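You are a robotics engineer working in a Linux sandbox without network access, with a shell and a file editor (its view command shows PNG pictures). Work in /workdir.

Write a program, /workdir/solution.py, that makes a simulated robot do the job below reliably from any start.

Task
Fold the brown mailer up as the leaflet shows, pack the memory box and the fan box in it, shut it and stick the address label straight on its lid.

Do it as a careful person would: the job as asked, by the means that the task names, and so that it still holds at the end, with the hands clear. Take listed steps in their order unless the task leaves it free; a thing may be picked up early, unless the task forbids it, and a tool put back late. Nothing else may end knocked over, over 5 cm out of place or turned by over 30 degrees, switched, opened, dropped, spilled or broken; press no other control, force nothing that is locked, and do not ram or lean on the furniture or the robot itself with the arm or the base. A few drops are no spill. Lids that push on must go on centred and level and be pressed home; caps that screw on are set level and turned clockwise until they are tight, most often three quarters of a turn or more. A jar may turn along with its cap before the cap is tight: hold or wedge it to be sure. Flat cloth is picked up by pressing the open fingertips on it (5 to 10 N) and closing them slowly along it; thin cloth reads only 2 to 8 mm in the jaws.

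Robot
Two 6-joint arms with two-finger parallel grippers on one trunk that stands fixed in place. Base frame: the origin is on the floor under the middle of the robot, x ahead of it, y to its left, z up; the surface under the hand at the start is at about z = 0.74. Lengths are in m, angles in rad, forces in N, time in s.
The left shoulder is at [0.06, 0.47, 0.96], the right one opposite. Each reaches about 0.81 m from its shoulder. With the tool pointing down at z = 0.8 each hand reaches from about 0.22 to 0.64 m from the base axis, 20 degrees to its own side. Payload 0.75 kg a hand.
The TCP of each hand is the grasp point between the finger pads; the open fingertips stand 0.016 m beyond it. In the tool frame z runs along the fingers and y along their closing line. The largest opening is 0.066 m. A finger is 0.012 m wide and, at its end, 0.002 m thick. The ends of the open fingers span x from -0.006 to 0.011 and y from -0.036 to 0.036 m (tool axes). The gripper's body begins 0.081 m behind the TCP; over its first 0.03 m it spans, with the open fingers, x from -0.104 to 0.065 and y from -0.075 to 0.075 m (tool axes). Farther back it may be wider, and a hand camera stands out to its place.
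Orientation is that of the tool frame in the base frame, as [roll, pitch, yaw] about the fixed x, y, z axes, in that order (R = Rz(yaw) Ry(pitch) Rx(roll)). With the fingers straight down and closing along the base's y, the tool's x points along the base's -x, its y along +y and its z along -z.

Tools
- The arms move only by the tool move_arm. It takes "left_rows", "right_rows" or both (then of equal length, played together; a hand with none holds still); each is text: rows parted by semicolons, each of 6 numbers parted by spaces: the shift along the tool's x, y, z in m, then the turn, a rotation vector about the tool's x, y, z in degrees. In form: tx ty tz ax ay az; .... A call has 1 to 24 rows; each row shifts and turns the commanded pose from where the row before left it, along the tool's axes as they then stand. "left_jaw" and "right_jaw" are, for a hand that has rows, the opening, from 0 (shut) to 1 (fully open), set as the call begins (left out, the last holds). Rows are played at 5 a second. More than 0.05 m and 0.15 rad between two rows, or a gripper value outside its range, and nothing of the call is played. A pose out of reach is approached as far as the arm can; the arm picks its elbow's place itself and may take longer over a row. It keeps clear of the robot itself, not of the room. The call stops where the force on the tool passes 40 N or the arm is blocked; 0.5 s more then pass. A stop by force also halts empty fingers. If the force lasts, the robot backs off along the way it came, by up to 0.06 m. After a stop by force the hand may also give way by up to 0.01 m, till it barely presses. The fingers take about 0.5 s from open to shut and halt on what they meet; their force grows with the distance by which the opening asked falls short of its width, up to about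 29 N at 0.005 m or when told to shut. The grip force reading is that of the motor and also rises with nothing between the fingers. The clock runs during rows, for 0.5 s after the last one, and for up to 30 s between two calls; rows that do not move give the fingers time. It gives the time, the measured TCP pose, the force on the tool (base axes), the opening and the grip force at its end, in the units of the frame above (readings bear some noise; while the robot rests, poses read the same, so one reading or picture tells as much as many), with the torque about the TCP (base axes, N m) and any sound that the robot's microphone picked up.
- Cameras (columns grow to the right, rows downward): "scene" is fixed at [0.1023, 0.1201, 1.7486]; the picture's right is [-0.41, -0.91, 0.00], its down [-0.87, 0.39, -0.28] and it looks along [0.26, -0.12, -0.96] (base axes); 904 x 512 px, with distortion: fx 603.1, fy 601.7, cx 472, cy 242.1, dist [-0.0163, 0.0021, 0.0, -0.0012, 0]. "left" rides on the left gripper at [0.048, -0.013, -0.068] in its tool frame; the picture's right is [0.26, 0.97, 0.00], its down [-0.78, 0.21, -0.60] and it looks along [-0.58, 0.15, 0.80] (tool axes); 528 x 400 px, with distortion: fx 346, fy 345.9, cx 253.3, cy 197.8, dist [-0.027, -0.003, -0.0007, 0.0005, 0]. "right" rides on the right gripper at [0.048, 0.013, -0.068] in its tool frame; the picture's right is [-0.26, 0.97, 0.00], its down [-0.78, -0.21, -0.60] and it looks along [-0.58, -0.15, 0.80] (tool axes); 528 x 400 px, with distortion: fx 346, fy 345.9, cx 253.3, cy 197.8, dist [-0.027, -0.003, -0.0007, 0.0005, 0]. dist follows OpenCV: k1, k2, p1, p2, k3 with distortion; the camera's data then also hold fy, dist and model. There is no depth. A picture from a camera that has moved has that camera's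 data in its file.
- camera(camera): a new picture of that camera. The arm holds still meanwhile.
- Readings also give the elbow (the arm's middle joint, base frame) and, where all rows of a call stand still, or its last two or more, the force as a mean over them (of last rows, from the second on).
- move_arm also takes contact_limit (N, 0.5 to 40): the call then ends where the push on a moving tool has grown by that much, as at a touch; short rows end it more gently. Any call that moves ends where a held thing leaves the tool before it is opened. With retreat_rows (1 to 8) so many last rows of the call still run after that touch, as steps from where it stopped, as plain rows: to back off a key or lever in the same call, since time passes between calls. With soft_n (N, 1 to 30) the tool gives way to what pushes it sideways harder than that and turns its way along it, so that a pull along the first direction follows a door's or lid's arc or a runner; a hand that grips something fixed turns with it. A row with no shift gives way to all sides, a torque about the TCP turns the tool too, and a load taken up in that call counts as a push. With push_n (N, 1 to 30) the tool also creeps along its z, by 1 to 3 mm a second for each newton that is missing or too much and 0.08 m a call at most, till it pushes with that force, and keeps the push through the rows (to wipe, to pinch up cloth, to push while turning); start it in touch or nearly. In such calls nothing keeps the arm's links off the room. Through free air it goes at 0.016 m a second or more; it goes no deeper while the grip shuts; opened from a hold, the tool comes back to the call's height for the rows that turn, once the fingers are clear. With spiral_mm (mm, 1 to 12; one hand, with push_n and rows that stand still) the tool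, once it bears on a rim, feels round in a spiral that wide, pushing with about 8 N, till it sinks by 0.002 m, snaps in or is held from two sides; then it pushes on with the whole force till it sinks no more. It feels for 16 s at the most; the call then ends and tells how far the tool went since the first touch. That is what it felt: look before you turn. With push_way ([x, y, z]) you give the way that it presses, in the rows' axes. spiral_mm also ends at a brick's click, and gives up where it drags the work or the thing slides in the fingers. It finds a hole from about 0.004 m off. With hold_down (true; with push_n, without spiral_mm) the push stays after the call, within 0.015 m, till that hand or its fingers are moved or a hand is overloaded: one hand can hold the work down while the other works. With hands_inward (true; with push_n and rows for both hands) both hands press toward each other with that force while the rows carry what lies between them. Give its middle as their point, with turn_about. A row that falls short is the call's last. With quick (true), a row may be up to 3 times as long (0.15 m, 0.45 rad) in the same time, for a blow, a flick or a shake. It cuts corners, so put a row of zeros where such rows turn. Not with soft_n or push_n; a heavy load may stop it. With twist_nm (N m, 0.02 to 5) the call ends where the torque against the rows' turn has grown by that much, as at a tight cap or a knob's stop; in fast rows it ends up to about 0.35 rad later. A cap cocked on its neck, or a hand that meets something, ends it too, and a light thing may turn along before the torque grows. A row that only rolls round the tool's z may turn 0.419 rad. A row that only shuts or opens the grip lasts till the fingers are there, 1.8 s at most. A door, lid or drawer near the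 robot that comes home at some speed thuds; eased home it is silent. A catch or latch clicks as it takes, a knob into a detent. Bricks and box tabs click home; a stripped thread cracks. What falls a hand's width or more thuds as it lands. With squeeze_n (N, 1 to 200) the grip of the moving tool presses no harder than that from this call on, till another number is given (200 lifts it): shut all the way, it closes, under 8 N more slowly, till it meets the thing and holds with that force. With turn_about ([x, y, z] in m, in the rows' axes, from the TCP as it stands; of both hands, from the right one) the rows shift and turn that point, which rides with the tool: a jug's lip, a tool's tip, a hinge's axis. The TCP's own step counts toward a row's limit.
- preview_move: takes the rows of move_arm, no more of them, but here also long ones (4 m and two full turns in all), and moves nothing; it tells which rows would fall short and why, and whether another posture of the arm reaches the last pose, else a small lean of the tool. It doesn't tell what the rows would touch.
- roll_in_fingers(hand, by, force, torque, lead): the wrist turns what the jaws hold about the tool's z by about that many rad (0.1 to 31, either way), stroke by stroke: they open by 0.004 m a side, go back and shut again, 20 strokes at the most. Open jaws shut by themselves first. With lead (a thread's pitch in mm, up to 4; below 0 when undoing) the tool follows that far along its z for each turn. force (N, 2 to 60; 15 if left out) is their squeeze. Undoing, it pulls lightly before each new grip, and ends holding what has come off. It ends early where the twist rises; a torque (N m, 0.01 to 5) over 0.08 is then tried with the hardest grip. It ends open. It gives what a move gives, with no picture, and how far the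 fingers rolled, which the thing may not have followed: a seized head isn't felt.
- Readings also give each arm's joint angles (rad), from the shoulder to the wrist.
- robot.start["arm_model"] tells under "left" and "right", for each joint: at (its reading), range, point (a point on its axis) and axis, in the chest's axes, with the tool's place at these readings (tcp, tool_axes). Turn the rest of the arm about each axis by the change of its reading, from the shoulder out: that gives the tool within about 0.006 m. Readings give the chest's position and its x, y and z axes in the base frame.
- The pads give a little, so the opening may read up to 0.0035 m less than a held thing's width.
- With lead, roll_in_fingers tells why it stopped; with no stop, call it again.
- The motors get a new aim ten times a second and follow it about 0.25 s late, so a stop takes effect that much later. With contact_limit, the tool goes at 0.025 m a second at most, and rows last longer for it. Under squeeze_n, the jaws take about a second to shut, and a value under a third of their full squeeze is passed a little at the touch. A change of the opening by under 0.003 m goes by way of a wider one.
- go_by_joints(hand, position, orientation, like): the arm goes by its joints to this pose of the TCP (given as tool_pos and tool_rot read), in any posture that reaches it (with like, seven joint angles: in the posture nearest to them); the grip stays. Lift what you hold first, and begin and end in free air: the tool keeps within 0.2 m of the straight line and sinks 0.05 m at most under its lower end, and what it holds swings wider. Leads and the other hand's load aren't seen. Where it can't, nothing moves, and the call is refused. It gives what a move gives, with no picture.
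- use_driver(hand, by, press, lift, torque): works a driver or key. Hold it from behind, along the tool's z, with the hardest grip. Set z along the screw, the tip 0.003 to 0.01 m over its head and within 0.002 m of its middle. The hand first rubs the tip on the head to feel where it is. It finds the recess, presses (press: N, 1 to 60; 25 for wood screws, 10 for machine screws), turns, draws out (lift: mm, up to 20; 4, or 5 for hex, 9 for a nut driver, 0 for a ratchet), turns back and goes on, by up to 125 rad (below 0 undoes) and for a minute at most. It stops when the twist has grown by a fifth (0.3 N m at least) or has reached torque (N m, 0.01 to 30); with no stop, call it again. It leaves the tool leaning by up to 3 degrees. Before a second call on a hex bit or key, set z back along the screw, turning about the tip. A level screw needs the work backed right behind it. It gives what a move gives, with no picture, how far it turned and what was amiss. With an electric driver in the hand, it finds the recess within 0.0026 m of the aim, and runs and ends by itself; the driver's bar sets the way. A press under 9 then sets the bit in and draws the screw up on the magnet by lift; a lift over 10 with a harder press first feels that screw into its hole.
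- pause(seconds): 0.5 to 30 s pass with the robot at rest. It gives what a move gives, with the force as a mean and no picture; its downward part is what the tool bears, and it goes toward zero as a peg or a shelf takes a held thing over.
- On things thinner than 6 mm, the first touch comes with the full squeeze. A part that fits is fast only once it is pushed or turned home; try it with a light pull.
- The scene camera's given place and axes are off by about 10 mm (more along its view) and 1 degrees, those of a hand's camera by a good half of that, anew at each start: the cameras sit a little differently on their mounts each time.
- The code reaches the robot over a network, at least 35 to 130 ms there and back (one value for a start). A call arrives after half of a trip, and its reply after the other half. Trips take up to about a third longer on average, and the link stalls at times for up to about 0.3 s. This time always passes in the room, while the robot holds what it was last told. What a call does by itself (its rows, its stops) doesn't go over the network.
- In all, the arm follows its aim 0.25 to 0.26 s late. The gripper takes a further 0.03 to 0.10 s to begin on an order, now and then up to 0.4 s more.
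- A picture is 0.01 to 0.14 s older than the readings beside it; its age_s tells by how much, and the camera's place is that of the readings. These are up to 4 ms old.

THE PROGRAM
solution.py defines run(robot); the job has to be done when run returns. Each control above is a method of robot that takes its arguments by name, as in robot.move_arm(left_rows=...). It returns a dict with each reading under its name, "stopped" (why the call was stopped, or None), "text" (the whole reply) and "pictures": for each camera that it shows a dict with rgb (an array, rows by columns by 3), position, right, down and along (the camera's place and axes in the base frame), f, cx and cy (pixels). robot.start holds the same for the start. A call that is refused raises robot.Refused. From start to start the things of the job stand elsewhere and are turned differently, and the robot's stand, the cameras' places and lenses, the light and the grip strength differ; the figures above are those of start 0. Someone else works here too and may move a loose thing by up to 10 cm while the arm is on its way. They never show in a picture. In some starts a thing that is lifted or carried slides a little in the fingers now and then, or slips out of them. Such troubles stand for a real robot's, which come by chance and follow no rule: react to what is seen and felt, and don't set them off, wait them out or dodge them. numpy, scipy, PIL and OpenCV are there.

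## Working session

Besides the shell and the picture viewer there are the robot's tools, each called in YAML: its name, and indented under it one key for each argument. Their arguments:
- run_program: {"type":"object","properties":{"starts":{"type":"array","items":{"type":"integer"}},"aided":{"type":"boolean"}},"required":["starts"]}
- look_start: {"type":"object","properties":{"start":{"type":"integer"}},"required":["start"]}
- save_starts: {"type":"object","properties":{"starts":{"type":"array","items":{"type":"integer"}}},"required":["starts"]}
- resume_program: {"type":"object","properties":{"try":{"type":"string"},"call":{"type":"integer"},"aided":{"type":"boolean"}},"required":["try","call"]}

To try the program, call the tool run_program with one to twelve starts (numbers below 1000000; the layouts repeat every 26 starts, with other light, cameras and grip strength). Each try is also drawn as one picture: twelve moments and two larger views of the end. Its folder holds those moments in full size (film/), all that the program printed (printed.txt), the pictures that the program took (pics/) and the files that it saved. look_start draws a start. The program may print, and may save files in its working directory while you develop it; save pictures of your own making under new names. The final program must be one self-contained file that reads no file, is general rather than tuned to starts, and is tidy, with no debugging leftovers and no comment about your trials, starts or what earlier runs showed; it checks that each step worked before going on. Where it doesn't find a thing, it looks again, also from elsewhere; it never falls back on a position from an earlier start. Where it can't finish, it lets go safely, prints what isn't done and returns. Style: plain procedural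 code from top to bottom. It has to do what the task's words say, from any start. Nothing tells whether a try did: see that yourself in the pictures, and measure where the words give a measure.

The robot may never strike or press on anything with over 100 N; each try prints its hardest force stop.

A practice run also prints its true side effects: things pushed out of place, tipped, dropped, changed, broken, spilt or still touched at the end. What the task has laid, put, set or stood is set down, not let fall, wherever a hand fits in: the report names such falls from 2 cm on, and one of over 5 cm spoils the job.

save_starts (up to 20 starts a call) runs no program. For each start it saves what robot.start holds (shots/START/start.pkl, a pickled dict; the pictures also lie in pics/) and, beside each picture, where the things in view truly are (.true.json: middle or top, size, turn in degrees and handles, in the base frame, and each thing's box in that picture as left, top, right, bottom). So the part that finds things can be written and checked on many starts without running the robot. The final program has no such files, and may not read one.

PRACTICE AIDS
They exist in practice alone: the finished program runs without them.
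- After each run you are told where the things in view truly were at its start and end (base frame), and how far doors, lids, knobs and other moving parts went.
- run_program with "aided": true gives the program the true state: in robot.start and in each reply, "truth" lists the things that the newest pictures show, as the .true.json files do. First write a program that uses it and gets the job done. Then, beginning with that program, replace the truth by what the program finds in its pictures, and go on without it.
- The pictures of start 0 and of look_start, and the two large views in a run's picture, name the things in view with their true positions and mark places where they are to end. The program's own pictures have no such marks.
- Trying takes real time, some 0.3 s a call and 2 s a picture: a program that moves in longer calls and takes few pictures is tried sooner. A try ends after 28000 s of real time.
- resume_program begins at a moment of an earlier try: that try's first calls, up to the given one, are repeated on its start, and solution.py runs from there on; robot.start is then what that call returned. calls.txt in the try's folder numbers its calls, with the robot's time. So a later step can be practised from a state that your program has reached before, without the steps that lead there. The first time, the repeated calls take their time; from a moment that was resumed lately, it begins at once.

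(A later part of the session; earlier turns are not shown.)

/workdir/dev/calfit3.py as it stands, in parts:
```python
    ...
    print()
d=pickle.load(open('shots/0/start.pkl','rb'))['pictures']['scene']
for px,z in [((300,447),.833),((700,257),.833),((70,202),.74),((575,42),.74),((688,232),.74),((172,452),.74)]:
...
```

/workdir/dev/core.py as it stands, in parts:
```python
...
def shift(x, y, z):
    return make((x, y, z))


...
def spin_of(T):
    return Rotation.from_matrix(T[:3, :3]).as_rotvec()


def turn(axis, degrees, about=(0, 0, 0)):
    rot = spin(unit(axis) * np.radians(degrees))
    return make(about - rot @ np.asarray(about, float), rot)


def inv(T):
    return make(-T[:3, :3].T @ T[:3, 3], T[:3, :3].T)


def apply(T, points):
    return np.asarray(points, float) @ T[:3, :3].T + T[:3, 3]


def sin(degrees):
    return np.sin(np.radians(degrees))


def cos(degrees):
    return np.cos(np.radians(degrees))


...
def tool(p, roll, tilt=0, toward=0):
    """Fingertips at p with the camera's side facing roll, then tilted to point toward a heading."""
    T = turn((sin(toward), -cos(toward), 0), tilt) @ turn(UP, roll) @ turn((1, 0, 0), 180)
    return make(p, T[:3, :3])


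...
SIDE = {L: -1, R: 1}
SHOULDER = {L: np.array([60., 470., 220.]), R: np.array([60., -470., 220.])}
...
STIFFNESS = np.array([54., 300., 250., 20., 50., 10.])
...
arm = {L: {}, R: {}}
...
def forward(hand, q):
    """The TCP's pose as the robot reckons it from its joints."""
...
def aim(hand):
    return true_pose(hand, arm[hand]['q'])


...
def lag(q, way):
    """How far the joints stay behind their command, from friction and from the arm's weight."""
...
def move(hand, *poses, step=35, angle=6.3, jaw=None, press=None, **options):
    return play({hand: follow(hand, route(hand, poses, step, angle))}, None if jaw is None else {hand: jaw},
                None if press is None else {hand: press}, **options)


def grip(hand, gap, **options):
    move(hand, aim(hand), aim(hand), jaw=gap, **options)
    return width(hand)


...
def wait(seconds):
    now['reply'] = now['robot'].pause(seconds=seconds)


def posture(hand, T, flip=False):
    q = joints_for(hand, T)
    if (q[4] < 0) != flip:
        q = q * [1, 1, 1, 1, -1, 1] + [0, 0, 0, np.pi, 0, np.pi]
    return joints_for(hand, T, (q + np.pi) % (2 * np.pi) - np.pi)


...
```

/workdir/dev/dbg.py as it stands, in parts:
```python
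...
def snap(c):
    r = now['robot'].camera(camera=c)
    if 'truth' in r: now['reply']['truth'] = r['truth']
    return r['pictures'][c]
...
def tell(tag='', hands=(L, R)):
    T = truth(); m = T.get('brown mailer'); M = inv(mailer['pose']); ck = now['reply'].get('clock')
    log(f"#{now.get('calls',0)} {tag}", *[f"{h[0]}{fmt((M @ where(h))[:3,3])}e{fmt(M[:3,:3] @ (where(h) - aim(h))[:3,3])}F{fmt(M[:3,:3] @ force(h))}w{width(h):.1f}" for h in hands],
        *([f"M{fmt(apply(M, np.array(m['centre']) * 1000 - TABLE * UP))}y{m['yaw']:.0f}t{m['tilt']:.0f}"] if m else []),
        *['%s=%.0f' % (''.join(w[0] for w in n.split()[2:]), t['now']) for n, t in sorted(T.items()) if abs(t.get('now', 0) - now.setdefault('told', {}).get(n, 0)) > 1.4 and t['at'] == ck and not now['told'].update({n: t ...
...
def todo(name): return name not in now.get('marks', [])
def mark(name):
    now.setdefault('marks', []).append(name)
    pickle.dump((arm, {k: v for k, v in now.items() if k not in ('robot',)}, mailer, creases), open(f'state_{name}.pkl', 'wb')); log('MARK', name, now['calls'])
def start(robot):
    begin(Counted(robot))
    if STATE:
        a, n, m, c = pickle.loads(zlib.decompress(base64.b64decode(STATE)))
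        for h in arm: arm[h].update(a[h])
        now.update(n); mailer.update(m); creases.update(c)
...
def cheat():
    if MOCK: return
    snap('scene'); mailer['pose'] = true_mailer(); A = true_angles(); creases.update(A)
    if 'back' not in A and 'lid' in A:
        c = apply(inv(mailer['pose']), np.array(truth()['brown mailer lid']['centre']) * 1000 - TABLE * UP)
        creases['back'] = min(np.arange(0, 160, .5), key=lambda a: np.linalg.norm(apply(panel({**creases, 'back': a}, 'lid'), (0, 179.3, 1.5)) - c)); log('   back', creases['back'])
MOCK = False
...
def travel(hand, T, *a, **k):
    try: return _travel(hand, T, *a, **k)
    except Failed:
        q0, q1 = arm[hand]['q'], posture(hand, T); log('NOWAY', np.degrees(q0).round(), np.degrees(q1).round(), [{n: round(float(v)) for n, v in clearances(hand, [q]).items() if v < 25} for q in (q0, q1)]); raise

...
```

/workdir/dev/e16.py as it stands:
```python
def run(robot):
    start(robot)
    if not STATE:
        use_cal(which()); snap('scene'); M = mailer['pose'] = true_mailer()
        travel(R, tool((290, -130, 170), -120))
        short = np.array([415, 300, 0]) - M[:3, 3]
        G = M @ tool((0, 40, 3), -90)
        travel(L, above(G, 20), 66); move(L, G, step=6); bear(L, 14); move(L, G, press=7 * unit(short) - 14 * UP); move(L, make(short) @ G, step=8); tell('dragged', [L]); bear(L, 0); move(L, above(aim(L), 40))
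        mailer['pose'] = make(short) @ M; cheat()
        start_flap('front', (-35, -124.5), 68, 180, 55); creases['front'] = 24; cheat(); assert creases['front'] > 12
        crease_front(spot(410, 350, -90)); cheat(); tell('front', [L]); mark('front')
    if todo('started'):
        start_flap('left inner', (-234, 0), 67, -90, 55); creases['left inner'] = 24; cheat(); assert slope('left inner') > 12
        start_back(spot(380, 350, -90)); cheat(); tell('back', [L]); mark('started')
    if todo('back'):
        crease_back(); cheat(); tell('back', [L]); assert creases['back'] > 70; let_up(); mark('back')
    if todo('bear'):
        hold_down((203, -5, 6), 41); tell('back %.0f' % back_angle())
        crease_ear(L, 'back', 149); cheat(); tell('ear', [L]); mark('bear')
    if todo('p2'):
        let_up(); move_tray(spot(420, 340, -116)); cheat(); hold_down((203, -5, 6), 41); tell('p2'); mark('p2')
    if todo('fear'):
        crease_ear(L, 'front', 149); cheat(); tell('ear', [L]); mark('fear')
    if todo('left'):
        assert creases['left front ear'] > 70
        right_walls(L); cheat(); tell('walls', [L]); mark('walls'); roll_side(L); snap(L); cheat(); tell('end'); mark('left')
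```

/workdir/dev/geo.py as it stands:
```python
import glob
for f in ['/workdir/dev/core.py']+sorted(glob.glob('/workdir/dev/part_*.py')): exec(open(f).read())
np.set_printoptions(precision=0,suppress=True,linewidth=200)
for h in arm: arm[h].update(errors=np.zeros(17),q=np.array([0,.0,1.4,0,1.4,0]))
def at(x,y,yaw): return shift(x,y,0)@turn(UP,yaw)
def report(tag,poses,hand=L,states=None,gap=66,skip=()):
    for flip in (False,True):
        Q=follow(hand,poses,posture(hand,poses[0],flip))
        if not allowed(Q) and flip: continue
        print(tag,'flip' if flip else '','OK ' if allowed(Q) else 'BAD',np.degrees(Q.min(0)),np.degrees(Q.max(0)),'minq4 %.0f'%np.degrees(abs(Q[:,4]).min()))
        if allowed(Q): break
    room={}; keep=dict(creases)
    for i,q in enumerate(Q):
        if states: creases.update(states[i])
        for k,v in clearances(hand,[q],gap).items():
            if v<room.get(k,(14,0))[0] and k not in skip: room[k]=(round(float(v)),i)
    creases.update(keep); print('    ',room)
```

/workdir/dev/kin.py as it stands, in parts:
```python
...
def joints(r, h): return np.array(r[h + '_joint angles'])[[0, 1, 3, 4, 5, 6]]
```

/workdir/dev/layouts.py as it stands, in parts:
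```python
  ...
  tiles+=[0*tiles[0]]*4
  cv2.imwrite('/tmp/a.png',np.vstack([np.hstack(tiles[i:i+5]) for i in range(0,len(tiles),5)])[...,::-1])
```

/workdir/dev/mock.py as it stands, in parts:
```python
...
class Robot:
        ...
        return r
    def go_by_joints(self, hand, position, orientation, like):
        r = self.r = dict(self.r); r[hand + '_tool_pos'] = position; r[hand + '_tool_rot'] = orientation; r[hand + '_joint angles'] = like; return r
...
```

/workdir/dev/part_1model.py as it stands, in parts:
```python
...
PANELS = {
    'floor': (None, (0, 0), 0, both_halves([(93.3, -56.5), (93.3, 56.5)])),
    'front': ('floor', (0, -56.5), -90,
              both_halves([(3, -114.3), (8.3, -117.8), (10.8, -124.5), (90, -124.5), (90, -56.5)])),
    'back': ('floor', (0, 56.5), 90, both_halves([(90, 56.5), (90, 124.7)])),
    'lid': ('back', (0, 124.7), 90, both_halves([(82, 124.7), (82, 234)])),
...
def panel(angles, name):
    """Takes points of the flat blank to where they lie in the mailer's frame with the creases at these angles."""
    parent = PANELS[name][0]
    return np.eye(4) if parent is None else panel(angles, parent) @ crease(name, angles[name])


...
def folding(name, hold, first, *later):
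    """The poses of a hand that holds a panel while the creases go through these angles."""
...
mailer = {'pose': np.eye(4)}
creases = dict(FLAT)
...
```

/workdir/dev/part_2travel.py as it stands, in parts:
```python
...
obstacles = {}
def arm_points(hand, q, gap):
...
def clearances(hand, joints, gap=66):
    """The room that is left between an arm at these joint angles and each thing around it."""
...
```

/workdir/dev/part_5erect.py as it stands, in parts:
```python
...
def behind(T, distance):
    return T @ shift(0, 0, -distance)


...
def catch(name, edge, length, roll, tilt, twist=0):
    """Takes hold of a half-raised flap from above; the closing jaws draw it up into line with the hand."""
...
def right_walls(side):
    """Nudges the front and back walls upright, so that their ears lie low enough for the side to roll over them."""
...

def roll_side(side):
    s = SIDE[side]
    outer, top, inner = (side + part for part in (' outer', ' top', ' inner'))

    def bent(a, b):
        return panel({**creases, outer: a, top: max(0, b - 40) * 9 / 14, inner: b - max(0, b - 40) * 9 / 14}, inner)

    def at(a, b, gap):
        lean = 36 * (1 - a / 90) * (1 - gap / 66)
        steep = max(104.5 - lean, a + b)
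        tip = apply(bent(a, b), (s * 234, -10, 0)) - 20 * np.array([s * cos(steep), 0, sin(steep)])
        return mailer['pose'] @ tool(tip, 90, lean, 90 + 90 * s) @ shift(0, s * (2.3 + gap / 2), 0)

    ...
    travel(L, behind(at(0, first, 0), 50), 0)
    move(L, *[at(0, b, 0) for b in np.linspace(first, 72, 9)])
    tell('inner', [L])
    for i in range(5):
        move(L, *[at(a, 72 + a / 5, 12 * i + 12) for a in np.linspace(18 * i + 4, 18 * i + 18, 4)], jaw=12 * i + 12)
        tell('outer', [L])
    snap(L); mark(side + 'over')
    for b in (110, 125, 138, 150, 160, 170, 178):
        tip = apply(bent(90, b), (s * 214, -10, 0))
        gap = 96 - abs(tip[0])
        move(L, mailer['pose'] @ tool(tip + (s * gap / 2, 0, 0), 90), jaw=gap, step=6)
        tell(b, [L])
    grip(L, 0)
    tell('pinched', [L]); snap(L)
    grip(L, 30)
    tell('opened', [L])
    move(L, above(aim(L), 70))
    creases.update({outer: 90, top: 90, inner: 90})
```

View /workdir/runs/031_start0/film.png

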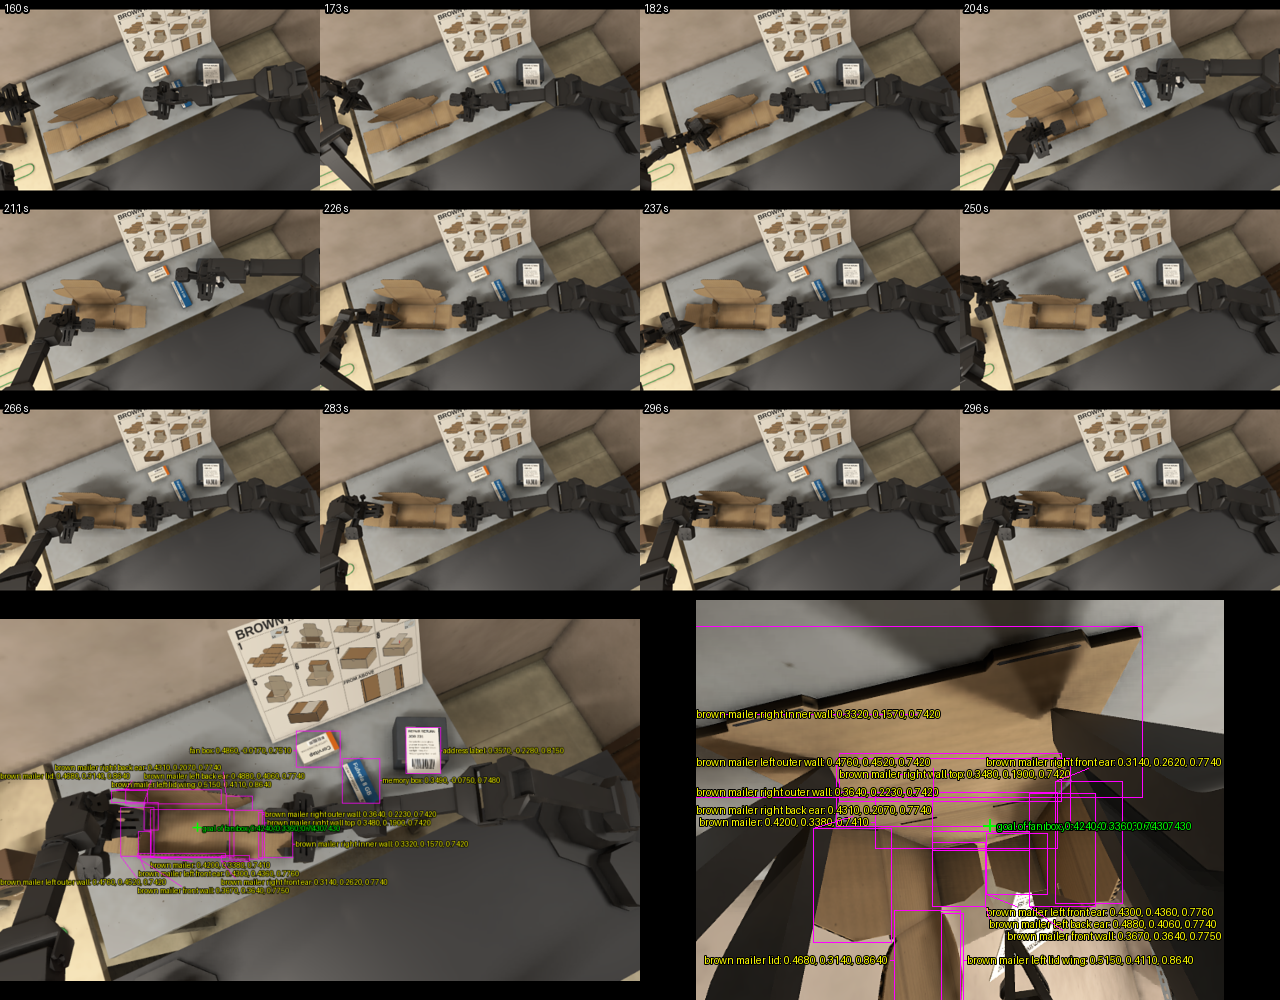

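```bash
cd /workdir && cat > /tmp/t.py <<'E'
exec(open('/workdir/dev/geo.py').read())
import pickle
a,n,m,c=pickle.load(open('runs/031_start0/state_walls.pkl','rb'))
for h in arm: arm[h].update(a[h])
mailer.update(m); creases.update(c)
s=-1; outer,top,inner='left outer','left top','left inner'
def bent(a,b): return panel({**creases, outer: a, top: max(0, b - 40) * 9 / 14, inner: b - max(0, b - 40) * 9 / 14}, inner)
def at_(a,b,gap,l=36):
    lean = l * (1 - a / 90) * (1 - gap / 66); steep = max(104.5 - lean, a + b)
    tip = apply(bent(a, b), (s * 234, -10, 0)) - 20 * np.array([s * cos(steep), 0, sin(steep)])
    return mailer['pose'] @ tool(tip, 90, lean, 90 + 90 * s) @ shift(0, s * (2.3 + gap / 2), 0)
for l in (36,20,0):
  T=behind(at_(0,21,0,l),50); q=posture(L,T); print(l,np.degrees(q), np.linalg.norm(apply(T,(0,0,-217))-SHOULDER[L]))
  J=np.array([np.r_[((forward(L,q+d)-forward(L,q))[:3,3])/1000,spin_of(forward(L,q+d)@inv(forward(L,q)))]/1e-5 for d in np.eye(6)*1e-5]).T
  tau=(lag(q,1)-lag(q,0))*STIFFNESS; np.set_printoptions(precision=1); print(tau, np.abs(np.linalg.inv(J.T)[:3]*tau).sum(1))
E
python3 /tmp/t.py
```

```text
36 [-23.  56.  57.  23.  97. 126.] 556.329601377893
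[0.2 4.7 1.9 0.1 0.1 0.1] [34.3 14.9  8.9]
20 [-18.3  44.   74.2  14.1  78.3 128.6] 514.5209036070536
[0.2 4.4 1.9 0.1 0.1 0.1] [25.8  9.1  8.8]
0 [-10.7  33.1  91.   -0.7  57.9 141.6] 462.3606540342875
[0.2 4.1 1.9 0.1 0.1 0.1] [21.   4.6  9. ]
```

```bash
cd /workdir
python3 - <<'E'
import re
p='dev/part_5erect.py'; s=open(p).read()
s=s.replace("lean = 36 * (1 - a / 90)","lean = 20 * (1 - a / 90)")
s=s.replace("return mailer['pose'] @ tool(tip, 90, lean, 90 + 90 * s) @ shift(0, s * (2.3 + gap / 2), 0)","return mailer['pose'] @ tool(tip, 90, lean, 90 + 90 * s) @ shift(0, s * (2.3 + gap / 2), 0) @ turn((0, 1, 0), 12)")
s=s.replace("(s * 234, -10, 0)","(s * 234, 0, 0)").replace("(s * 214, -10, 0)","(s * 214, 0, 0)")
s=s.replace("tool(tip + (s * gap / 2, 0, 0), 90), jaw=gap","tool(tip + (s * gap / 2, 0, 0), 90, 12, 90), jaw=gap")
open(p,'w').write(s)
p='dev/e16.py'; s=open(p).read()
s=s[:s.index("    if todo('left'):")]+"""    if todo('walls'):
        assert creases['left front ear'] > 70
        right_walls(L); cheat(); tell('walls', [L]); mark('walls')
    if todo('left'):
        roll_side(L); snap(L); cheat(); tell('end'); mark('left')
"""
open(p,'w').write(s)
E
dev/b e16 && python3 dev/mock.py 0 && dev/b e16 031_start0 walls
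```

```text
17:54:54
mock ok 264 s 4 pictures
17:55:00runs/031_start0/state_walls.pkl counter 129 clock 267.3 [['125', '267.3', 's', 'move_arm'], ['126', '267.4', 's', 'camera']]
```

resume_program:
  try: "031_start0"
  call: 125
  aided: true

```text
start 0: the program ran to its end; ended at 297 s after 22 calls; force stops 0; side effects: mailer right inner is still touched; picture: runs/032_start0/film.png
truly, at the start (base frame, m): brown mailer middle [0.372, 0.244, 0.741], turned -90.0 degrees; memory box middle [0.349, -0.075, 0.748], turned 179.0 degrees; brown mailer inside top [0.376, 0.244, 0.743], turned -90.0 degrees; fan box middle [0.486, -0.017, 0.751], turned 91.0 degrees; address label middle [0.357, -0.228, 0.815], turned -115.0 degrees; brown mailer back wall middle [0.463, 0.244, 0.741], turned to -0.0 degrees (shut 90.0, open 0.0); brown mailer right back ear middle [0.462, 0.129, 0.741], turned to 0.0 degrees (shut 90.0, open 0.0); brown mailer lid middle [0.552, 0.244, 0.741], turned to -0.0 degrees (shut 90.0, open 0.0); brown mailer left back ear middle [0.461, 0.359, 0.741], turned to 0.0 degrees (shut 90.0, open 0.0); brown mailer right outer wall middle [0.373, 0.116, 0.741], turned to -0.0 degrees (shut 90.0, open 0.0); brown mailer right inner wall middle [0.373, 0.042, 0.741], turned to 0.0 degrees (shut 90.0, open 0.0); brown mailer left outer wall middle [0.372, 0.371, 0.741], turned to -0.0 degrees (shut 90.0, open 0.0); brown mailer front wall middle [0.282, 0.243, 0.741], turned to 0.0 degrees (shut 90.0, open 0.0); label feeder middle [0.381, -0.24, 0.777], turned -115.0 degrees; brown mailer right lid wing middle [0.552, 0.137, 0.741], turned to 0.0 degrees (shut 90.0, open 0.0); brown mailer left lid wing middle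 [0.551, 0.351, 0.741], turned to 0.0 degrees (shut 90.0, open 0.0)
truly, at the end (base frame, m): brown mailer middle [0.419, 0.337, 0.742], turned -115.0 degrees; memory box middle [0.349, -0.075, 0.748], turned 179.0 degrees; brown mailer inside top [0.422, 0.335, 0.743], turned -115.0 degrees; fan box middle [0.486, -0.017, 0.751], turned 91.0 degrees; address label middle [0.357, -0.228, 0.815], turned -115.0 degrees; brown mailer right inner wall middle [0.333, 0.154, 0.741], turned to 0.3 degrees (shut 90.0, open 0.0); brown mailer right wall top middle [0.349, 0.188, 0.741], turned to -0.3 degrees (shut 90.0, open 0.0); brown mailer left lid wing middle [0.511, 0.412, 0.864], turned to 1.3 degrees (shut 90.0, open 0.0); brown mailer left front ear middle [0.427, 0.435, 0.776], turned to 84.3 degrees (shut 90.0, open 0.0); brown mailer left back ear middle [0.485, 0.407, 0.774], turned to 86.8 degrees (shut 90.0, open 0.0); brown mailer right outer wall middle [0.365, 0.222, 0.742], turned to -0.0 degrees (shut 90.0, open 0.0); brown mailer lid middle [0.466, 0.315, 0.864], turned to 1.3 degrees (shut 90.0, open 0.0); brown mailer right front ear middle [0.314, 0.259, 0.774], turned to -6.3 degrees (shut 90.0, open 0.0); brown mailer left outer wall middle [0.473, 0.452, 0.742], turned to 0.3 degrees (shut 90.0, open 0.0); brown mailer right back ear middle [0.431, 0.207, 0.774], turned to -25.3 degrees (shut 90.0, open 0.0); brown mailer front wall middle [0.365, 0.362, 0.775], turned to 85.2 degrees (shut 90.0, open 0.0)
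truly, parts that move: brown mailer back wall turns from 90 (shut) to 0 (open) degrees: -0 at the start, -0 to 92 on the way, 91.4 at the end; brown mailer right back ear turns from 90 (shut) to 0 (open) degrees: 0 at the start, -25.4 to 0 on the way, -25.3 at the end; brown mailer lid turns from 90 (shut) to 0 (open) degrees: -0 at the start, -0 to 3.5 on the way, 1.3 at the end; brown mailer left back ear turns from 90 (shut) to 0 (open) degrees: 0 at the start, 0 to 88.5 on the way, 86.8 at the end; brown mailer right outer wall turns from 90 (shut) to 0 (open) degrees: -0 at the start, -0.5 to 4.6 on the way, -0 at the end; brown mailer right inner wall turns from 90 (shut) to 0 (open) degrees: 0 at the start, 0 to 0.4 on the way, 0.3 at the end; brown mailer left outer wall turns from 90 (shut) to 0 (open) degrees: -0 at the start, -0 to 13.4 on the way, 0.3 at the end; brown mailer front wall turns from 90 (shut) to 0 (open) degrees: 0 at the start, 0 to 92.4 on the way, 85.2 at the end
```

```bash
cd /workdir && dev/r 3 0.9
```

```text
runs/032_start0 17:57:24
#132 inner l(-198,-0,49)e(-8,-0,3)F(-7,4,-3)w0.0 M(1,0,1)y-116t0 liw=56 lwt=11
#133 outer l(-175,0,73)e(-6,0,2)F(-7,5,-3)w12.1 M(1,0,3)y-116t1 liw=67 low=12 lwt=12
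#134 outer l(-152,1,90)e(-4,1,3)F(-6,6,-3)w23.6 M(1,0,9)y-116t5 liw=88 row=5
#135 outer l(-123,2,96)e(-1,2,2)F(-4,6,-3)w35.6 M(1,0,2)y-116t0 liw=42 low=0 lwt=-1 row=-0
#136 outer l(-98,1,92)e(-1,1,2)F(-2,6,-2)w47.7 M(1,0,2)y-116t0
#137 outer l(-77,1,77)e(-1,1,1)F(-0,1,3)w59.7 M(1,0,2)y-116t0
MARK leftover 138
#139 110 l(-72,1,62)e(-1,1,2)F(-2,1,2)w51.7 M(1,0,2)y-116t0
#140 125 l(-71,4,50)e(1,4,1)F(1,-1,4)w46.5 M(1,0,2)y-116t0 fw=89
#141 138 l(-73,7,45)e(2,7,5)F(2,-2,9)w40.3 M(0,-1,2)y-115t0 fw=92
#142 150 l(-78,9,39)e(1,9,6)F(1,4,4)w33.9 M(0,-1,2)y-115t0 fw=90
#143 160 l(-83,4,29)e(-1,4,1)F(1,-2,2)w26.2 M(0,-1,2)y-115t0 fw=86
#144 170 l(-87,3,25)e(-1,3,0)F(3,-5,3)w18.0 M(0,-1,2)y-115t0
#145 178 l(-91,2,24)e(-1,2,0)F(3,-6,1)w12.5 M(0,-1,2)y-115t0
#146 pinched l(-91,2,24)e(-2,2,0)F(2,-4,1)w1.8 M(0,-1,2)y-115t0 lbe=88 lfe=88
#148 opened l(-92,3,24)e(-2,3,0)F(1,-4,1)w29.7 M(0,-1,2)y-115t0 lbe=87 lfe=84
   back 91.5
#151 end l(-91,1,95)e(-1,0,1)F(1,-1,-4)w29.7 r(204,-7,5)e(3,-3,-1)F(-3,0,17)w66.1 M(0,-0,2)y-115t0
MARK left 151
```

```bash
cd /workdir
python3 - <<'E'
p='dev/part_5erect.py'; s=open(p).read()
s=s[:s.index("def roll_side")]+'''def side_angles(side, lift, curl):
    top = max(0, curl - 40) * 9 / 14
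    return {**creases, side + ' outer': lift, side + ' top': top, side + ' inner': curl - top}


def raise_side(side):
    s, inner = SIDE[side], side + ' inner'
    catch(inner, (s * 234, 0), 69, 90, 35, 18)
    hold = inv(mailer['pose'] @ panel(side_angles(side, 0, 55), inner)) @ aim(L)

    def swing(*stages):
        move(L, *[mailer['pose'] @ T for T in folding(inner, hold, *[side_angles(side, *stage) for stage in stages])])
        tell('swung', [L])

    swing((0, 55), (45, 60))
    swing((45, 60), (90, 40))
    wait(7)
    swing((90, 40), (55, 35))
    grip(L, 24)
    move(L, behind(aim(L), 40))
    creases.update(side_angles(side, 52, 35))


def roll_side(side):
    s, inner = SIDE[side], side + ' inner'

    def at(lift, curl, gap):
        steep = max(104.5, lift + curl)
        tip = (apply(panel(side_angles(side, lift, curl), inner), (s * 234, 0, 0))
               - 22 * np.array([s * cos(steep), 0, sin(steep)]))
        return mailer['pose'] @ tool(tip + (s * (2.3 + gap / 2), 0, 0), 90, 12, 90)

    curl = creases[side + ' top'] + creases[inner]
    first = (creases[side + ' outer'] - 10, curl)
    travel(L, behind(at(*first, 62), 45), 62)
    move(L, *[at(*stage, 62) for stage in np.linspace(first, (90, curl + 5), 9)])
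    tell('outer', [L])
    move(L, *[at(90, b, 62) for b in np.linspace(curl + 10, 95, 9)])
    tell('inner', [L])
    snap(L); mark(side + 'over')
    for b in (110, 125, 138, 150, 160, 170, 178):
        tip = apply(panel(side_angles(side, 90, b), inner), (s * 212, 0, 0))
        gap = 96 - abs(tip[0])
        move(L, mailer['pose'] @ tool(tip + (s * gap / 2, 0, 0), 90, 12, 90), jaw=gap, step=6)
        tell(b, [L])
    grip(L, 0)
    tell('pinched', [L]); snap(L)
    grip(L, 30)
    tell('opened', [L])
    move(L, behind(aim(L), 70))
    creases.update(side_angles(side, 90, 180))
'''
open(p,'w').write(s)
p='dev/e16.py'; s=open(p).read()
s=s[:s.index("    if todo('left'):")]+"""    if todo('raised'):
        raise_side(L); cheat(); tell('raised'); mark('raised')
    if todo('left'):
        roll_side(L); snap(L); cheat(); tell('end'); mark('left')
"""
open(p,'w').write(s)
E
dev/b e16 && python3 dev/mock.py 0 && dev/b e16 031_start0 walls
```

```text
17:58:27
               None if press is None else {hand: press}, **options)
  File "/workdir/solution.py", line 799, in play
    return _play(joints, *a, **k)
  File "/workdir/solution.py", line 255, in play
    raise Failed('the %s arm does not reach' % hand)
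<run_path>.Failed: the left arm does not reach

e(-4,7,10)F(0,-0,0)w0.0 M(107,-1,1)y-90t0
MARK walls 110
#113 closing l(-206,4,23)e(0,4,3)F(0,-0,0)w32.1 M(107,-1,1)y-90t0
#114 caught l(-194,7,54)e(-3,7,15)F(0,-0,0)w0.0 M(107,-1,1)y-90t0
#115 swung l(-132,5,108)e(-0,5,11)F(0,-0,0)w0.0 M(107,-1,1)y-90t0
NOT ALLOWED left [475.7 454.2  99.3] [  7.1  11.5 122.3 -23.3  27.1 174.5]
```

resume_program:
  try: "031_start0"
  call: 125
  aided: true

```text
start 0: the program crashed; ended at 306 s after 28 calls; force stops 1, the hardest at 43 N; side effects: none; picture: runs/033_start0/film.png
truly, at the start (base frame, m): brown mailer middle [0.372, 0.244, 0.741], turned -90.0 degrees; memory box middle [0.349, -0.075, 0.748], turned 179.0 degrees; brown mailer inside top [0.376, 0.244, 0.743], turned -90.0 degrees; fan box middle [0.486, -0.017, 0.751], turned 91.0 degrees; address label middle [0.357, -0.228, 0.815], turned -115.0 degrees; brown mailer back wall middle [0.463, 0.244, 0.741], turned to -0.0 degrees (shut 90.0, open 0.0); brown mailer right back ear middle [0.462, 0.129, 0.741], turned to 0.0 degrees (shut 90.0, open 0.0); brown mailer lid middle [0.552, 0.244, 0.741], turned to -0.0 degrees (shut 90.0, open 0.0); brown mailer left back ear middle [0.461, 0.359, 0.741], turned to 0.0 degrees (shut 90.0, open 0.0); brown mailer right outer wall middle [0.373, 0.116, 0.741], turned to -0.0 degrees (shut 90.0, open 0.0); brown mailer right inner wall middle [0.373, 0.042, 0.741], turned to 0.0 degrees (shut 90.0, open 0.0); brown mailer left outer wall middle [0.372, 0.371, 0.741], turned to -0.0 degrees (shut 90.0, open 0.0); brown mailer front wall middle [0.282, 0.243, 0.741], turned to 0.0 degrees (shut 90.0, open 0.0); label feeder middle [0.381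, -0.24, 0.777], turned -115.0 degrees; brown mailer right lid wing middle [0.552, 0.137, 0.741], turned to 0.0 degrees (shut 90.0, open 0.0); brown mailer left lid wing middle [0.551, 0.351, 0.741], turned to 0.0 degrees (shut 90.0, open 0.0)
truly, at the end (base frame, m): brown mailer middle [0.364, 0.337, 0.742], turned -116.0 degrees; memory box middle [0.349, -0.075, 0.748], turned 179.0 degrees; brown mailer inside top [0.368, 0.335, 0.743], turned -116.0 degrees; fan box middle [0.486, -0.017, 0.751], turned 91.0 degrees; address label middle [0.357, -0.228, 0.815], turned -115.0 degrees; brown mailer front wall middle [0.303, 0.367, 0.773], turned to 69.1 degrees (shut 90.0, open 0.0); brown mailer left front ear middle [0.365, 0.44, 0.781], turned to 83.8 degrees (shut 90.0, open 0.0); brown mailer right front ear middle [0.251, 0.264, 0.772], turned to -4.7 degrees (shut 90.0, open 0.0); brown mailer left outer wall middle [0.42, 0.451, 0.741], turned to 0.1 degrees (shut 90.0, open 0.0); brown mailer left back ear middle [0.467, 0.389, 0.781], turned to 86.3 degrees (shut 90.0, open 0.0); brown mailer left wall top middle [0.437, 0.485, 0.742], turned to 0.3 degrees (shut 90.0, open 0.0); label feeder middle [0.381, -0.24, 0.777], turned -115.0 degrees; brown mailer back wall middle [0.441, 0.3, 0.761], turned to 34.3 degrees (shut 90.0, open 0.0); brown mailer left inner wall middle [0.451, 0.515, 0.756], turned to 26.0 degrees (shut 90.0, open 0.0); brown mailer right outer wall middle [0.309, 0.222, 0.742], turned to 0.0 degrees (shut 90.0, open 0.0); brown mailer right wall top middle [0.292, 0.189, 0.742], turned to -0.1 degrees (shut 90.0, open 0.0)
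truly, parts that move: brown mailer back wall turns from 90 (shut) to 0 (open) degrees: -0 at the start, -0 to 91.9 on the way, 34.3 at the end; brown mailer right back ear turns from 90 (shut) to 0 (open) degrees: 0 at the start, -25.3 to 0 on the way, -4 at the end; brown mailer lid turns from 90 (shut) to 0 (open) degrees: -0 at the start, -1.6 to 1.3 on the way, -0.8 at the end; brown mailer left back ear turns from 90 (shut) to 0 (open) degrees: 0 at the start, 0 to 86.6 on the way, 86.3 at the end; brown mailer right outer wall turns from 90 (shut) to 0 (open) degrees: -0 at the start, -0 to 0.3 on the way, 0 at the end; brown mailer right inner wall turns from 90 (shut) to 0 (open) degrees: 0 at the start, 0 to 0.3 on the way, 0.2 at the end; brown mailer left outer wall turns from 90 (shut) to 0 (open) degrees: -0 at the start, -0 to 1.2 on the way, 0.1 at the end; brown mailer front wall turns from 90 (shut) to 0 (open) degrees: 0 at the start, 0 to 85.8 on the way, 69.1 at the end
Traceback (most recent call last):
  File "solution.py", line 825, in run
    crease_front(spot(410, 350, -90)); cheat(); tell('front', [L]); mark('front')
    ~~~~~~~~~~~~^^^^^^^^^^^^^^^^^^^^^
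  File "solution.py", line 558, in crease_front
    catch('front', (-35, -124.5), 68, 180, 25)
    ~~~~~^^^^^^^^^^^^^^^^^^^^^^^^^^^^^^^^^^^^^
  File "solution.py", line 529, in catch
    move(L, behind(over(first), 30), over(first), step=10)
    ~~~~^^^^^^^^^^^^^^^^^^^^^^^^^^^^^^^^^^^^^^^^^^^^^^^^^^
  File "solution.py", line 285, in move
    return play({hand: follow(hand, route(hand, poses, step, angle))}, None if jaw is None else {hand: jaw},
  File "solution.py", line 799, in play
    return _play(joints, *a, **k)
  File "solution.py", line 255, in play
    raise Failed('the %s arm does not reach' % hand)
<run_path>.Failed: the left arm does not reach
```

```bash
cd /workdir && dev/r 3 0.9
```

```text
runs/033_start0 17:59:26
#9 dragged l(46,54,4)e(10,3,1)F(-9,-9,19)w66.3 M(47,19,1)y-110t0 bw=57 fw=85 lbe=86 lfe=84 l=-2 rbe=-8 rfe=-6
#15 down tips z 3.0 9.9 l(-36,-96,6)e(-1,1,4)F(1,-3,23)w66.3 M(-28,-78,2)y-118t0 bw=76 fw=56 rbe=-18 rfe=-5
#18 slid tips z 2.6 7.7 l(-35,-90,5)e(-1,-8,2)F(0,-17,29)w66.3 M(-28,-73,2)y-118t0 fw=58
  !! 20 {'stopped': 'stopped in row 2 (left hand): the force on the tool passed its limit at 43 N (the readings are from after the '}
#20 pressed tips z 3.3 5.8 l(-35,-90,5)e(0,0,0)F(-0,2,5)w66.3 M(-28,-73,1)y-118t0 fw=60
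#21 pinched tips z 3.7 5.8 g0.1 l(-35,-89,5)e(0,1,0)F(1,-1,-4)w51.5 M(-28,-72,2)y-118t0 fw=67
#22 raised l(-33,-62,31)e(2,13,1)F(0,-1,11)w49.5 M(-26,-67,1)y-116t0 bw=23 fw=69 rbe=-2
#23 waited l(-33,-62,31)e(2,13,1)F(1,-1,11)w49.5 M(-26,-67,1)y-116t0
NOT ALLOWED left [312.2 401.7  52.6] [  11.4   -3.2  159.2   90.5    4.6 -191.7]
```

```bash
cd /workdir && sed -i "s/catch(inner, (s \* 234, 0), 69, 90, 35, 18)/catch(inner, (s * 234, -15), 69, -90, 35, -28)/" dev/part_5erect.py && dev/b e16 && python3 dev/mock.py 0 && dev/b e16 031_start0 walls
```

```text
17:59:34
mock ok 286 s 4 pictures
17:59:38runs/031_start0/state_walls.pkl counter 129 clock 267.3 [['125', '267.3', 's', 'move_arm'], ['126', '267.4', 's', 'camera']]
```

resume_program:
  try: "031_start0"
  call: 125
  aided: true

```text
start 0: the program ran to its end; ended at 316 s after 28 calls; force stops 3, the hardest at 43 N; side effects: none; picture: runs/034_start0/film.png
truly, at the start (base frame, m): brown mailer middle [0.372, 0.244, 0.741], turned -90.0 degrees; memory box middle [0.349, -0.075, 0.748], turned 179.0 degrees; brown mailer inside top [0.376, 0.244, 0.743], turned -90.0 degrees; fan box middle [0.486, -0.017, 0.751], turned 91.0 degrees; address label middle [0.357, -0.228, 0.815], turned -115.0 degrees; brown mailer back wall middle [0.463, 0.244, 0.741], turned to -0.0 degrees (shut 90.0, open 0.0); brown mailer right back ear middle [0.462, 0.129, 0.741], turned to 0.0 degrees (shut 90.0, open 0.0); brown mailer lid middle [0.552, 0.244, 0.741], turned to -0.0 degrees (shut 90.0, open 0.0); brown mailer left back ear middle [0.461, 0.359, 0.741], turned to 0.0 degrees (shut 90.0, open 0.0); brown mailer right outer wall middle [0.373, 0.116, 0.741], turned to -0.0 degrees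 (shut 90.0, open 0.0); brown mailer right inner wall middle [0.373, 0.042, 0.741], turned to 0.0 degrees (shut 90.0, open 0.0); brown mailer left outer wall middle [0.372, 0.371, 0.741], turned to -0.0 degrees (shut 90.0, open 0.0); brown mailer front wall middle [0.282, 0.243, 0.741], turned to 0.0 degrees (shut 90.0, open 0.0); label feeder middle [0.381, -0.24, 0.777], turned -115.0 degrees; brown mailer right lid wing middle [0.552, 0.137, 0.741], turned to 0.0 degrees (shut 90.0, open 0.0); brown mailer left lid wing middle [0.551, 0.351, 0.741], turned to 0.0 degrees (shut 90.0, open 0.0)
truly, at the end (base frame, m): brown mailer middle [0.423, 0.334, 0.741], turned -112.0 degrees; memory box middle [0.349, -0.075, 0.748], turned 179.0 degrees; brown mailer inside top [0.427, 0.332, 0.743], turned -112.0 degrees; fan box middle [0.486, -0.017, 0.751], turned 91.0 degrees; address label middle [0.357, -0.228, 0.815], turned -115.0 degrees; brown mailer right inner wall middle [0.347, 0.147, 0.742], turned to 0.1 degrees (shut 90.0, open 0.0); brown mailer right wall top middle [0.361, 0.181, 0.742], turned to -0.2 degrees (shut 90.0, open 0.0); brown mailer left front ear middle [0.426, 0.438, 0.777], turned to 70.7 degrees (shut 90.0, open 0.0); brown mailer left lid wing middle [0.514, 0.412, 0.864], turned to 1.3 degrees (shut 90.0, open 0.0); brown mailer right outer wall middle [0.375, 0.216, 0.742], turned to 0.1 degrees (shut 90.0, open 0.0); brown mailer left back ear middle [0.488, 0.409, 0.774], turned to 79.8 degrees (shut 90.0, open 0.0); brown mailer right front ear middle [0.321, 0.251, 0.774], turned to -6.3 degrees (shut 90.0, open 0.0); brown mailer left outer wall middle [0.471, 0.452, 0.742], turned to 0.3 degrees (shut 90.0, open 0.0); brown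 mailer lid middle [0.474, 0.313, 0.864], turned to 0.9 degrees (shut 90.0, open 0.0); brown mailer front wall middle [0.367, 0.356, 0.775], turned to 83.5 degrees (shut 90.0, open 0.0); brown mailer left wall top middle [0.486, 0.486, 0.742], turned to 0.6 degrees (shut 90.0, open 0.0)
truly, parts that move: brown mailer back wall turns from 90 (shut) to 0 (open) degrees: -0 at the start, -0 to 92.4 on the way, 92.3 at the end; brown mailer right back ear turns from 90 (shut) to 0 (open) degrees: 0 at the start, -25.3 to 0 on the way, -25.3 at the end; brown mailer lid turns from 90 (shut) to 0 (open) degrees: -0 at the start, -0 to 1.3 on the way, 0.9 at the end; brown mailer left back ear turns from 90 (shut) to 0 (open) degrees: 0 at the start, 0 to 86.6 on the way, 79.8 at the end; brown mailer right outer wall turns from 90 (shut) to 0 (open) degrees: -0 at the start, -5.6 to 0.1 on the way, 0.1 at the end; brown mailer right inner wall turns from 90 (shut) to 0 (open) degrees: 0 at the start, 0 to 1.1 on the way, 0.1 at the end; brown mailer left outer wall turns from 90 (shut) to 0 (open) degrees: -0 at the start, -0 to 2.4 on the way, 0.3 at the end; brown mailer front wall turns from 90 (shut) to 0 (open) degrees: 0 at the start, 0 to 92.3 on the way, 83.5 at the end
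```

```bash
cd /workdir && dev/r 3 0.9
```

```text
runs/034_start0 18:00:59
  !! 130 {'stopped': 'stopped in row 17 (left hand): the force on the tool passed its limit at 40 N (the readings are from after the'}
  !! 131 {'stopped': 'stopped in row 6 (left hand): the force on the tool passed its limit at 40 N (the readings are from after the '}
#131 closing l(-222,-16,99)e(0,0,0)F(1,-2,4)w34.0 M(0,0,1)y-115t0
  !! 132 {'stopped': 'stopped in row 3 (left hand): the force on the tool passed its limit at 43 N (the readings are from after the '}
#132 caught l(-224,-9,98)e(0,0,0)F(5,-4,2)w0.0 M(0,0,2)y-115t0
#133 swung l(-111,-8,166)e(-3,1,5)F(-3,5,-1)w0.0 M(0,0,1)y-115t0
#134 swung l(-17,-7,160)e(-2,2,4)F(-1,-5,1)w0.0 M(0,0,1)y-115t0
#136 swung l(-131,-7,178)e(-3,2,5)F(4,-5,0)w0.0 M(0,0,1)y-115t0
   back 92.0
#139 raised l(-130,-28,215)e(-3,2,7)F(-3,4,-2)w24.3 r(204,-8,6)e(2,-2,-0)F(2,1,-1)w66.1 M(0,0,1)y-115t0
MARK raised 139
#142 outer l(-100,1,112)e(-0,1,1)F(-3,7,-2)w62.1 M(0,0,1)y-115t0
#143 inner l(-79,-0,73)e(-0,-0,0)F(-1,1,3)w62.1 M(0,0,1)y-115t0
MARK leftover 144
#145 110 l(-71,0,61)e(1,0,-0)F(-0,0,4)w49.1 M(0,0,1)y-115t0
#146 125 l(-74,1,51)e(-0,1,2)F(-0,0,6)w45.1 M(-0,-1,1)y-115t0 fw=92 lbe=83 lfe=80
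#147 138 l(-80,2,50)e(-3,2,9)F(3,-10,21)w38.7 M(-0,-1,3)y-115t1 lbe=81 lfe=78 row=-2
#148 150 l(-84,8,50)e(-5,8,15)F(5,-13,28)w32.2 M(0,2,4)y-115t2 fw=86 low=2 row=-5
#149 160 l(-88,10,50)e(-5,10,20)F(6,-17,32)w26.0 M(0,4,5)y-116t2
#150 170 l(-92,13,50)e(-6,13,22)F(5,-18,35)w18.4 M(-0,8,5)y-116t2
#151 178 l(-95,14,50)e(-6,14,24)F(5,-16,34)w12.0 M(0,9,5)y-116t2
#152 pinched l(-99,17,49)e(-9,17,23)F(3,-11,31)w0.0 M(0,13,3)y-115t1 lbe=80 row=-2
#154 opened l(-95,4,27)e(-5,4,1)F(-1,1,3)w29.7 M(1,6,1)y-113t0 lfe=69 row=0
   back 90.0
#157 end l(-91,-13,91)e(1,1,-3)F(-1,6,-2)w29.7 r(201,-23,7)e(1,-3,1)F(1,0,-0)w66.1 M(0,0,1)y-112t0 fw=84 lfe=71 low=0
MARK left 157
```

```bash
cd /workdir && cat > /tmp/t.py <<'E'
exec(open('/workdir/dev/geo.py').read())
import pickle
a,n,m,c=pickle.load(open('runs/031_start0/state_walls.pkl','rb'))
for h in arm: arm[h].update(a[h])
mailer.update(m); creases.update(c)
got=[]
def travel(h,T,*a,**k): got.append(T); raise Failed
try: raise_side(L)
except Failed: pass
q=posture(L,got[0]); P=arm_points(L,q,34); print(np.degrees(q),got[0][:3,3],np.linalg.norm(apply(got[0],(0,0,-217))-SHOULDER[L]))
lo=P[(P[:,1]>640)]; print(lo[np.argsort(lo[:,2])[:4]])
d=pickle.load(open('shots/0/start.pkl','rb'))['pictures']['scene']
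def px(P):
    P=np.array(P,float)/1000+[0,0,.74]-d['position']; z=P@d['along']; return np.c_[d['f']*(P@d['right'])/z+d['cx'],d['f']*(P@d['down'])/z+d['cy']]
im=cv2.resize(d['rgb'][250:480,:200],None,fx=4,fy=4,interpolation=cv2.INTER_CUBIC)
for x in range(400,651,50):
  for y in range(600,851,50):
    u,v=(px([[x,y,0]])[0]-[0,250])*4; cv2.circle(im,(int(u),int(v)),3,(255,0,0),-1); cv2.putText(im,f'{x},{y}',(int(u),int(v)),0,.4,(0,0,255))
import glob
f=sorted(glob.glob('runs/034_start0/film/*.png')); print(f)
ims=[cv2.imread(g)[...,::-1] for g in f[1:3]]; print(ims[0].shape)
ims=[cv2.resize(i[i.shape[0]//3:,:i.shape[1]//3],(800,920)) for i in ims]
cv2.imwrite('/tmp/a.png',cv2.resize(np.hstack([im]+ims)[...,::-1],None,fx=.7,fy=.7))
E
python3 /tmp/t.py
```

```text
[-30.  39.  95.  47.  69. -76.] [487. 554.  53.] 443.34467492563164
[[481. 676.  76.]
 [421. 647.  79.]
 [495. 674.  82.]
 [432. 646.  84.]]
['runs/034_start0/film/00_266s.png', 'runs/034_start0/film/01_266s.png', 'runs/034_start0/film/02_281s.png', 'runs/034_start0/film/03_281s.png', 'runs/034_start0/film/04_294s.png', 'runs/034_start0/film/05_294s.png', 'runs/034_start0/film/06_310s.png', 'runs/034_start0/film/07_310s.png', 'runs/034_start0/film/08_315s.png', 'runs/034_start0/film/09_315s.png', 'runs/034_start0/film/10_316s.png', 'runs/034_start0/film/11_316s.png']
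(400, 640, 3)
```

View /tmp/a.png

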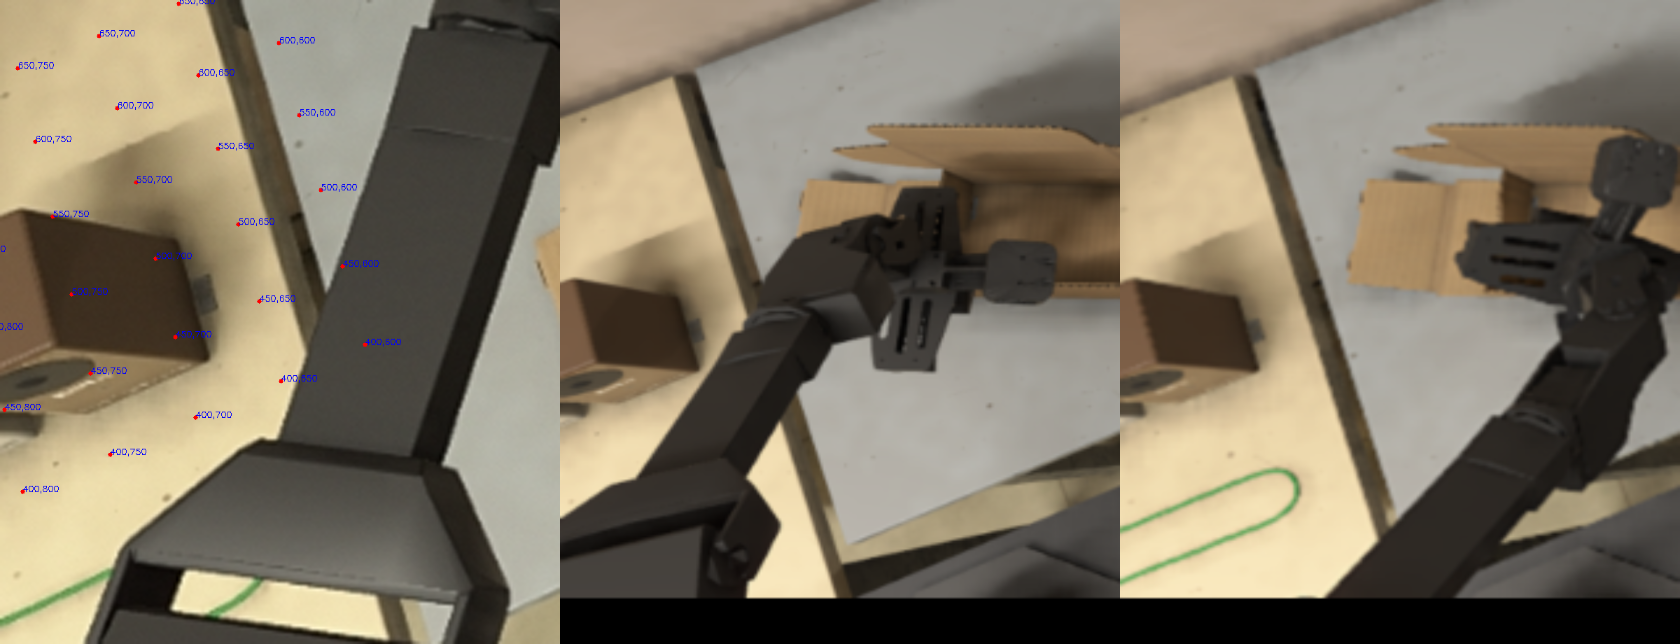

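```bash
cd /workdir
cat >> dev/dbg.py <<'E'
obstacles['speaker'] = (np.array([(400, 630), (620, 630), (620, 850), (400, 850)]), 120)
_play2 = play
def play(joints, *a, **k):
    if MOCK:
        import inspect
        for h, Q in joints.items():
            c = {n: round(float(v)) for n, v in clearances(h, Q[::2]).items() if n not in PANELS and v < (-3 if n == 'table' else 5)}
            if c: print('CLOSE', h, [f.function for f in inspect.stack()[1:5]], c)
    return _play2(joints, *a, **k)
E
sed -i 's/spot(420, 340, -116)/spot(415, 285, -116)/' dev/e16.py; dev/b e16 && python3 dev/mock.py 0 && dev/b e16 030_start0 bear
```

```text
18:03:48
CLOSE left ['travel', 'travel', 'catch', 'crease_front'] {'platform': 0}
CLOSE left ['move', 'catch', 'crease_front', 'run'] {'platform': -7}
CLOSE left ['move', 'catch', 'crease_front', 'run'] {'platform': -7}
CLOSE left ['travel', 'travel', 'start_flap', 'run'] {'speaker': -2}
CLOSE left ['move', 'start_flap', 'run', '<module>'] {'speaker': -11}
CLOSE left ['move', 'start_flap', 'run', '<module>'] {'speaker': -13}
CLOSE left ['move', 'settle', 'start_flap', 'run'] {'speaker': -6}
CLOSE left ['move', 'settle', 'start_flap', 'run'] {'speaker': -6}
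CLOSE left ['move', 'settle', 'start_flap', 'run'] {'speaker': -4}
CLOSE left ['move', 'settle', 'start_flap', 'run'] {'speaker': -5}
CLOSE left ['move', 'start_flap', 'run', '<module>'] {'speaker': -2}
CLOSE left ['move', 'start_flap', 'run', '<module>'] {'speaker': 2}
CLOSE left ['move', 'grip', 'start_flap', 'run'] {'speaker': 2}
CLOSE left ['move', 'catch', 'start_back', 'run'] {'speaker': -5}
CLOSE left ['move', 'catch', 'start_back', 'run'] {'table': -8, 'speaker': -8}
CLOSE left ['move', 'start_back', 'run', '<module>'] {'speaker': -28}
CLOSE left ['move', 'start_back', 'run', '<module>'] {'speaker': -31}
CLOSE left ['travel', 'travel', 'catch', 'raise_side'] {'speaker': -11}
CLOSE left ['move', 'catch', 'raise_side', 'run'] {'speaker': -9}
CLOSE left ['move', 'catch', 'raise_side', 'run'] {'speaker': 4}
mock ok 284 s 4 pictures
18:03:52runs/030_start0/state_bear.pkl counter 100 clock 195.7 [['97', '195.7', 's', 'move_arm'], ['98', '195.8', 's', 'camera']]
```

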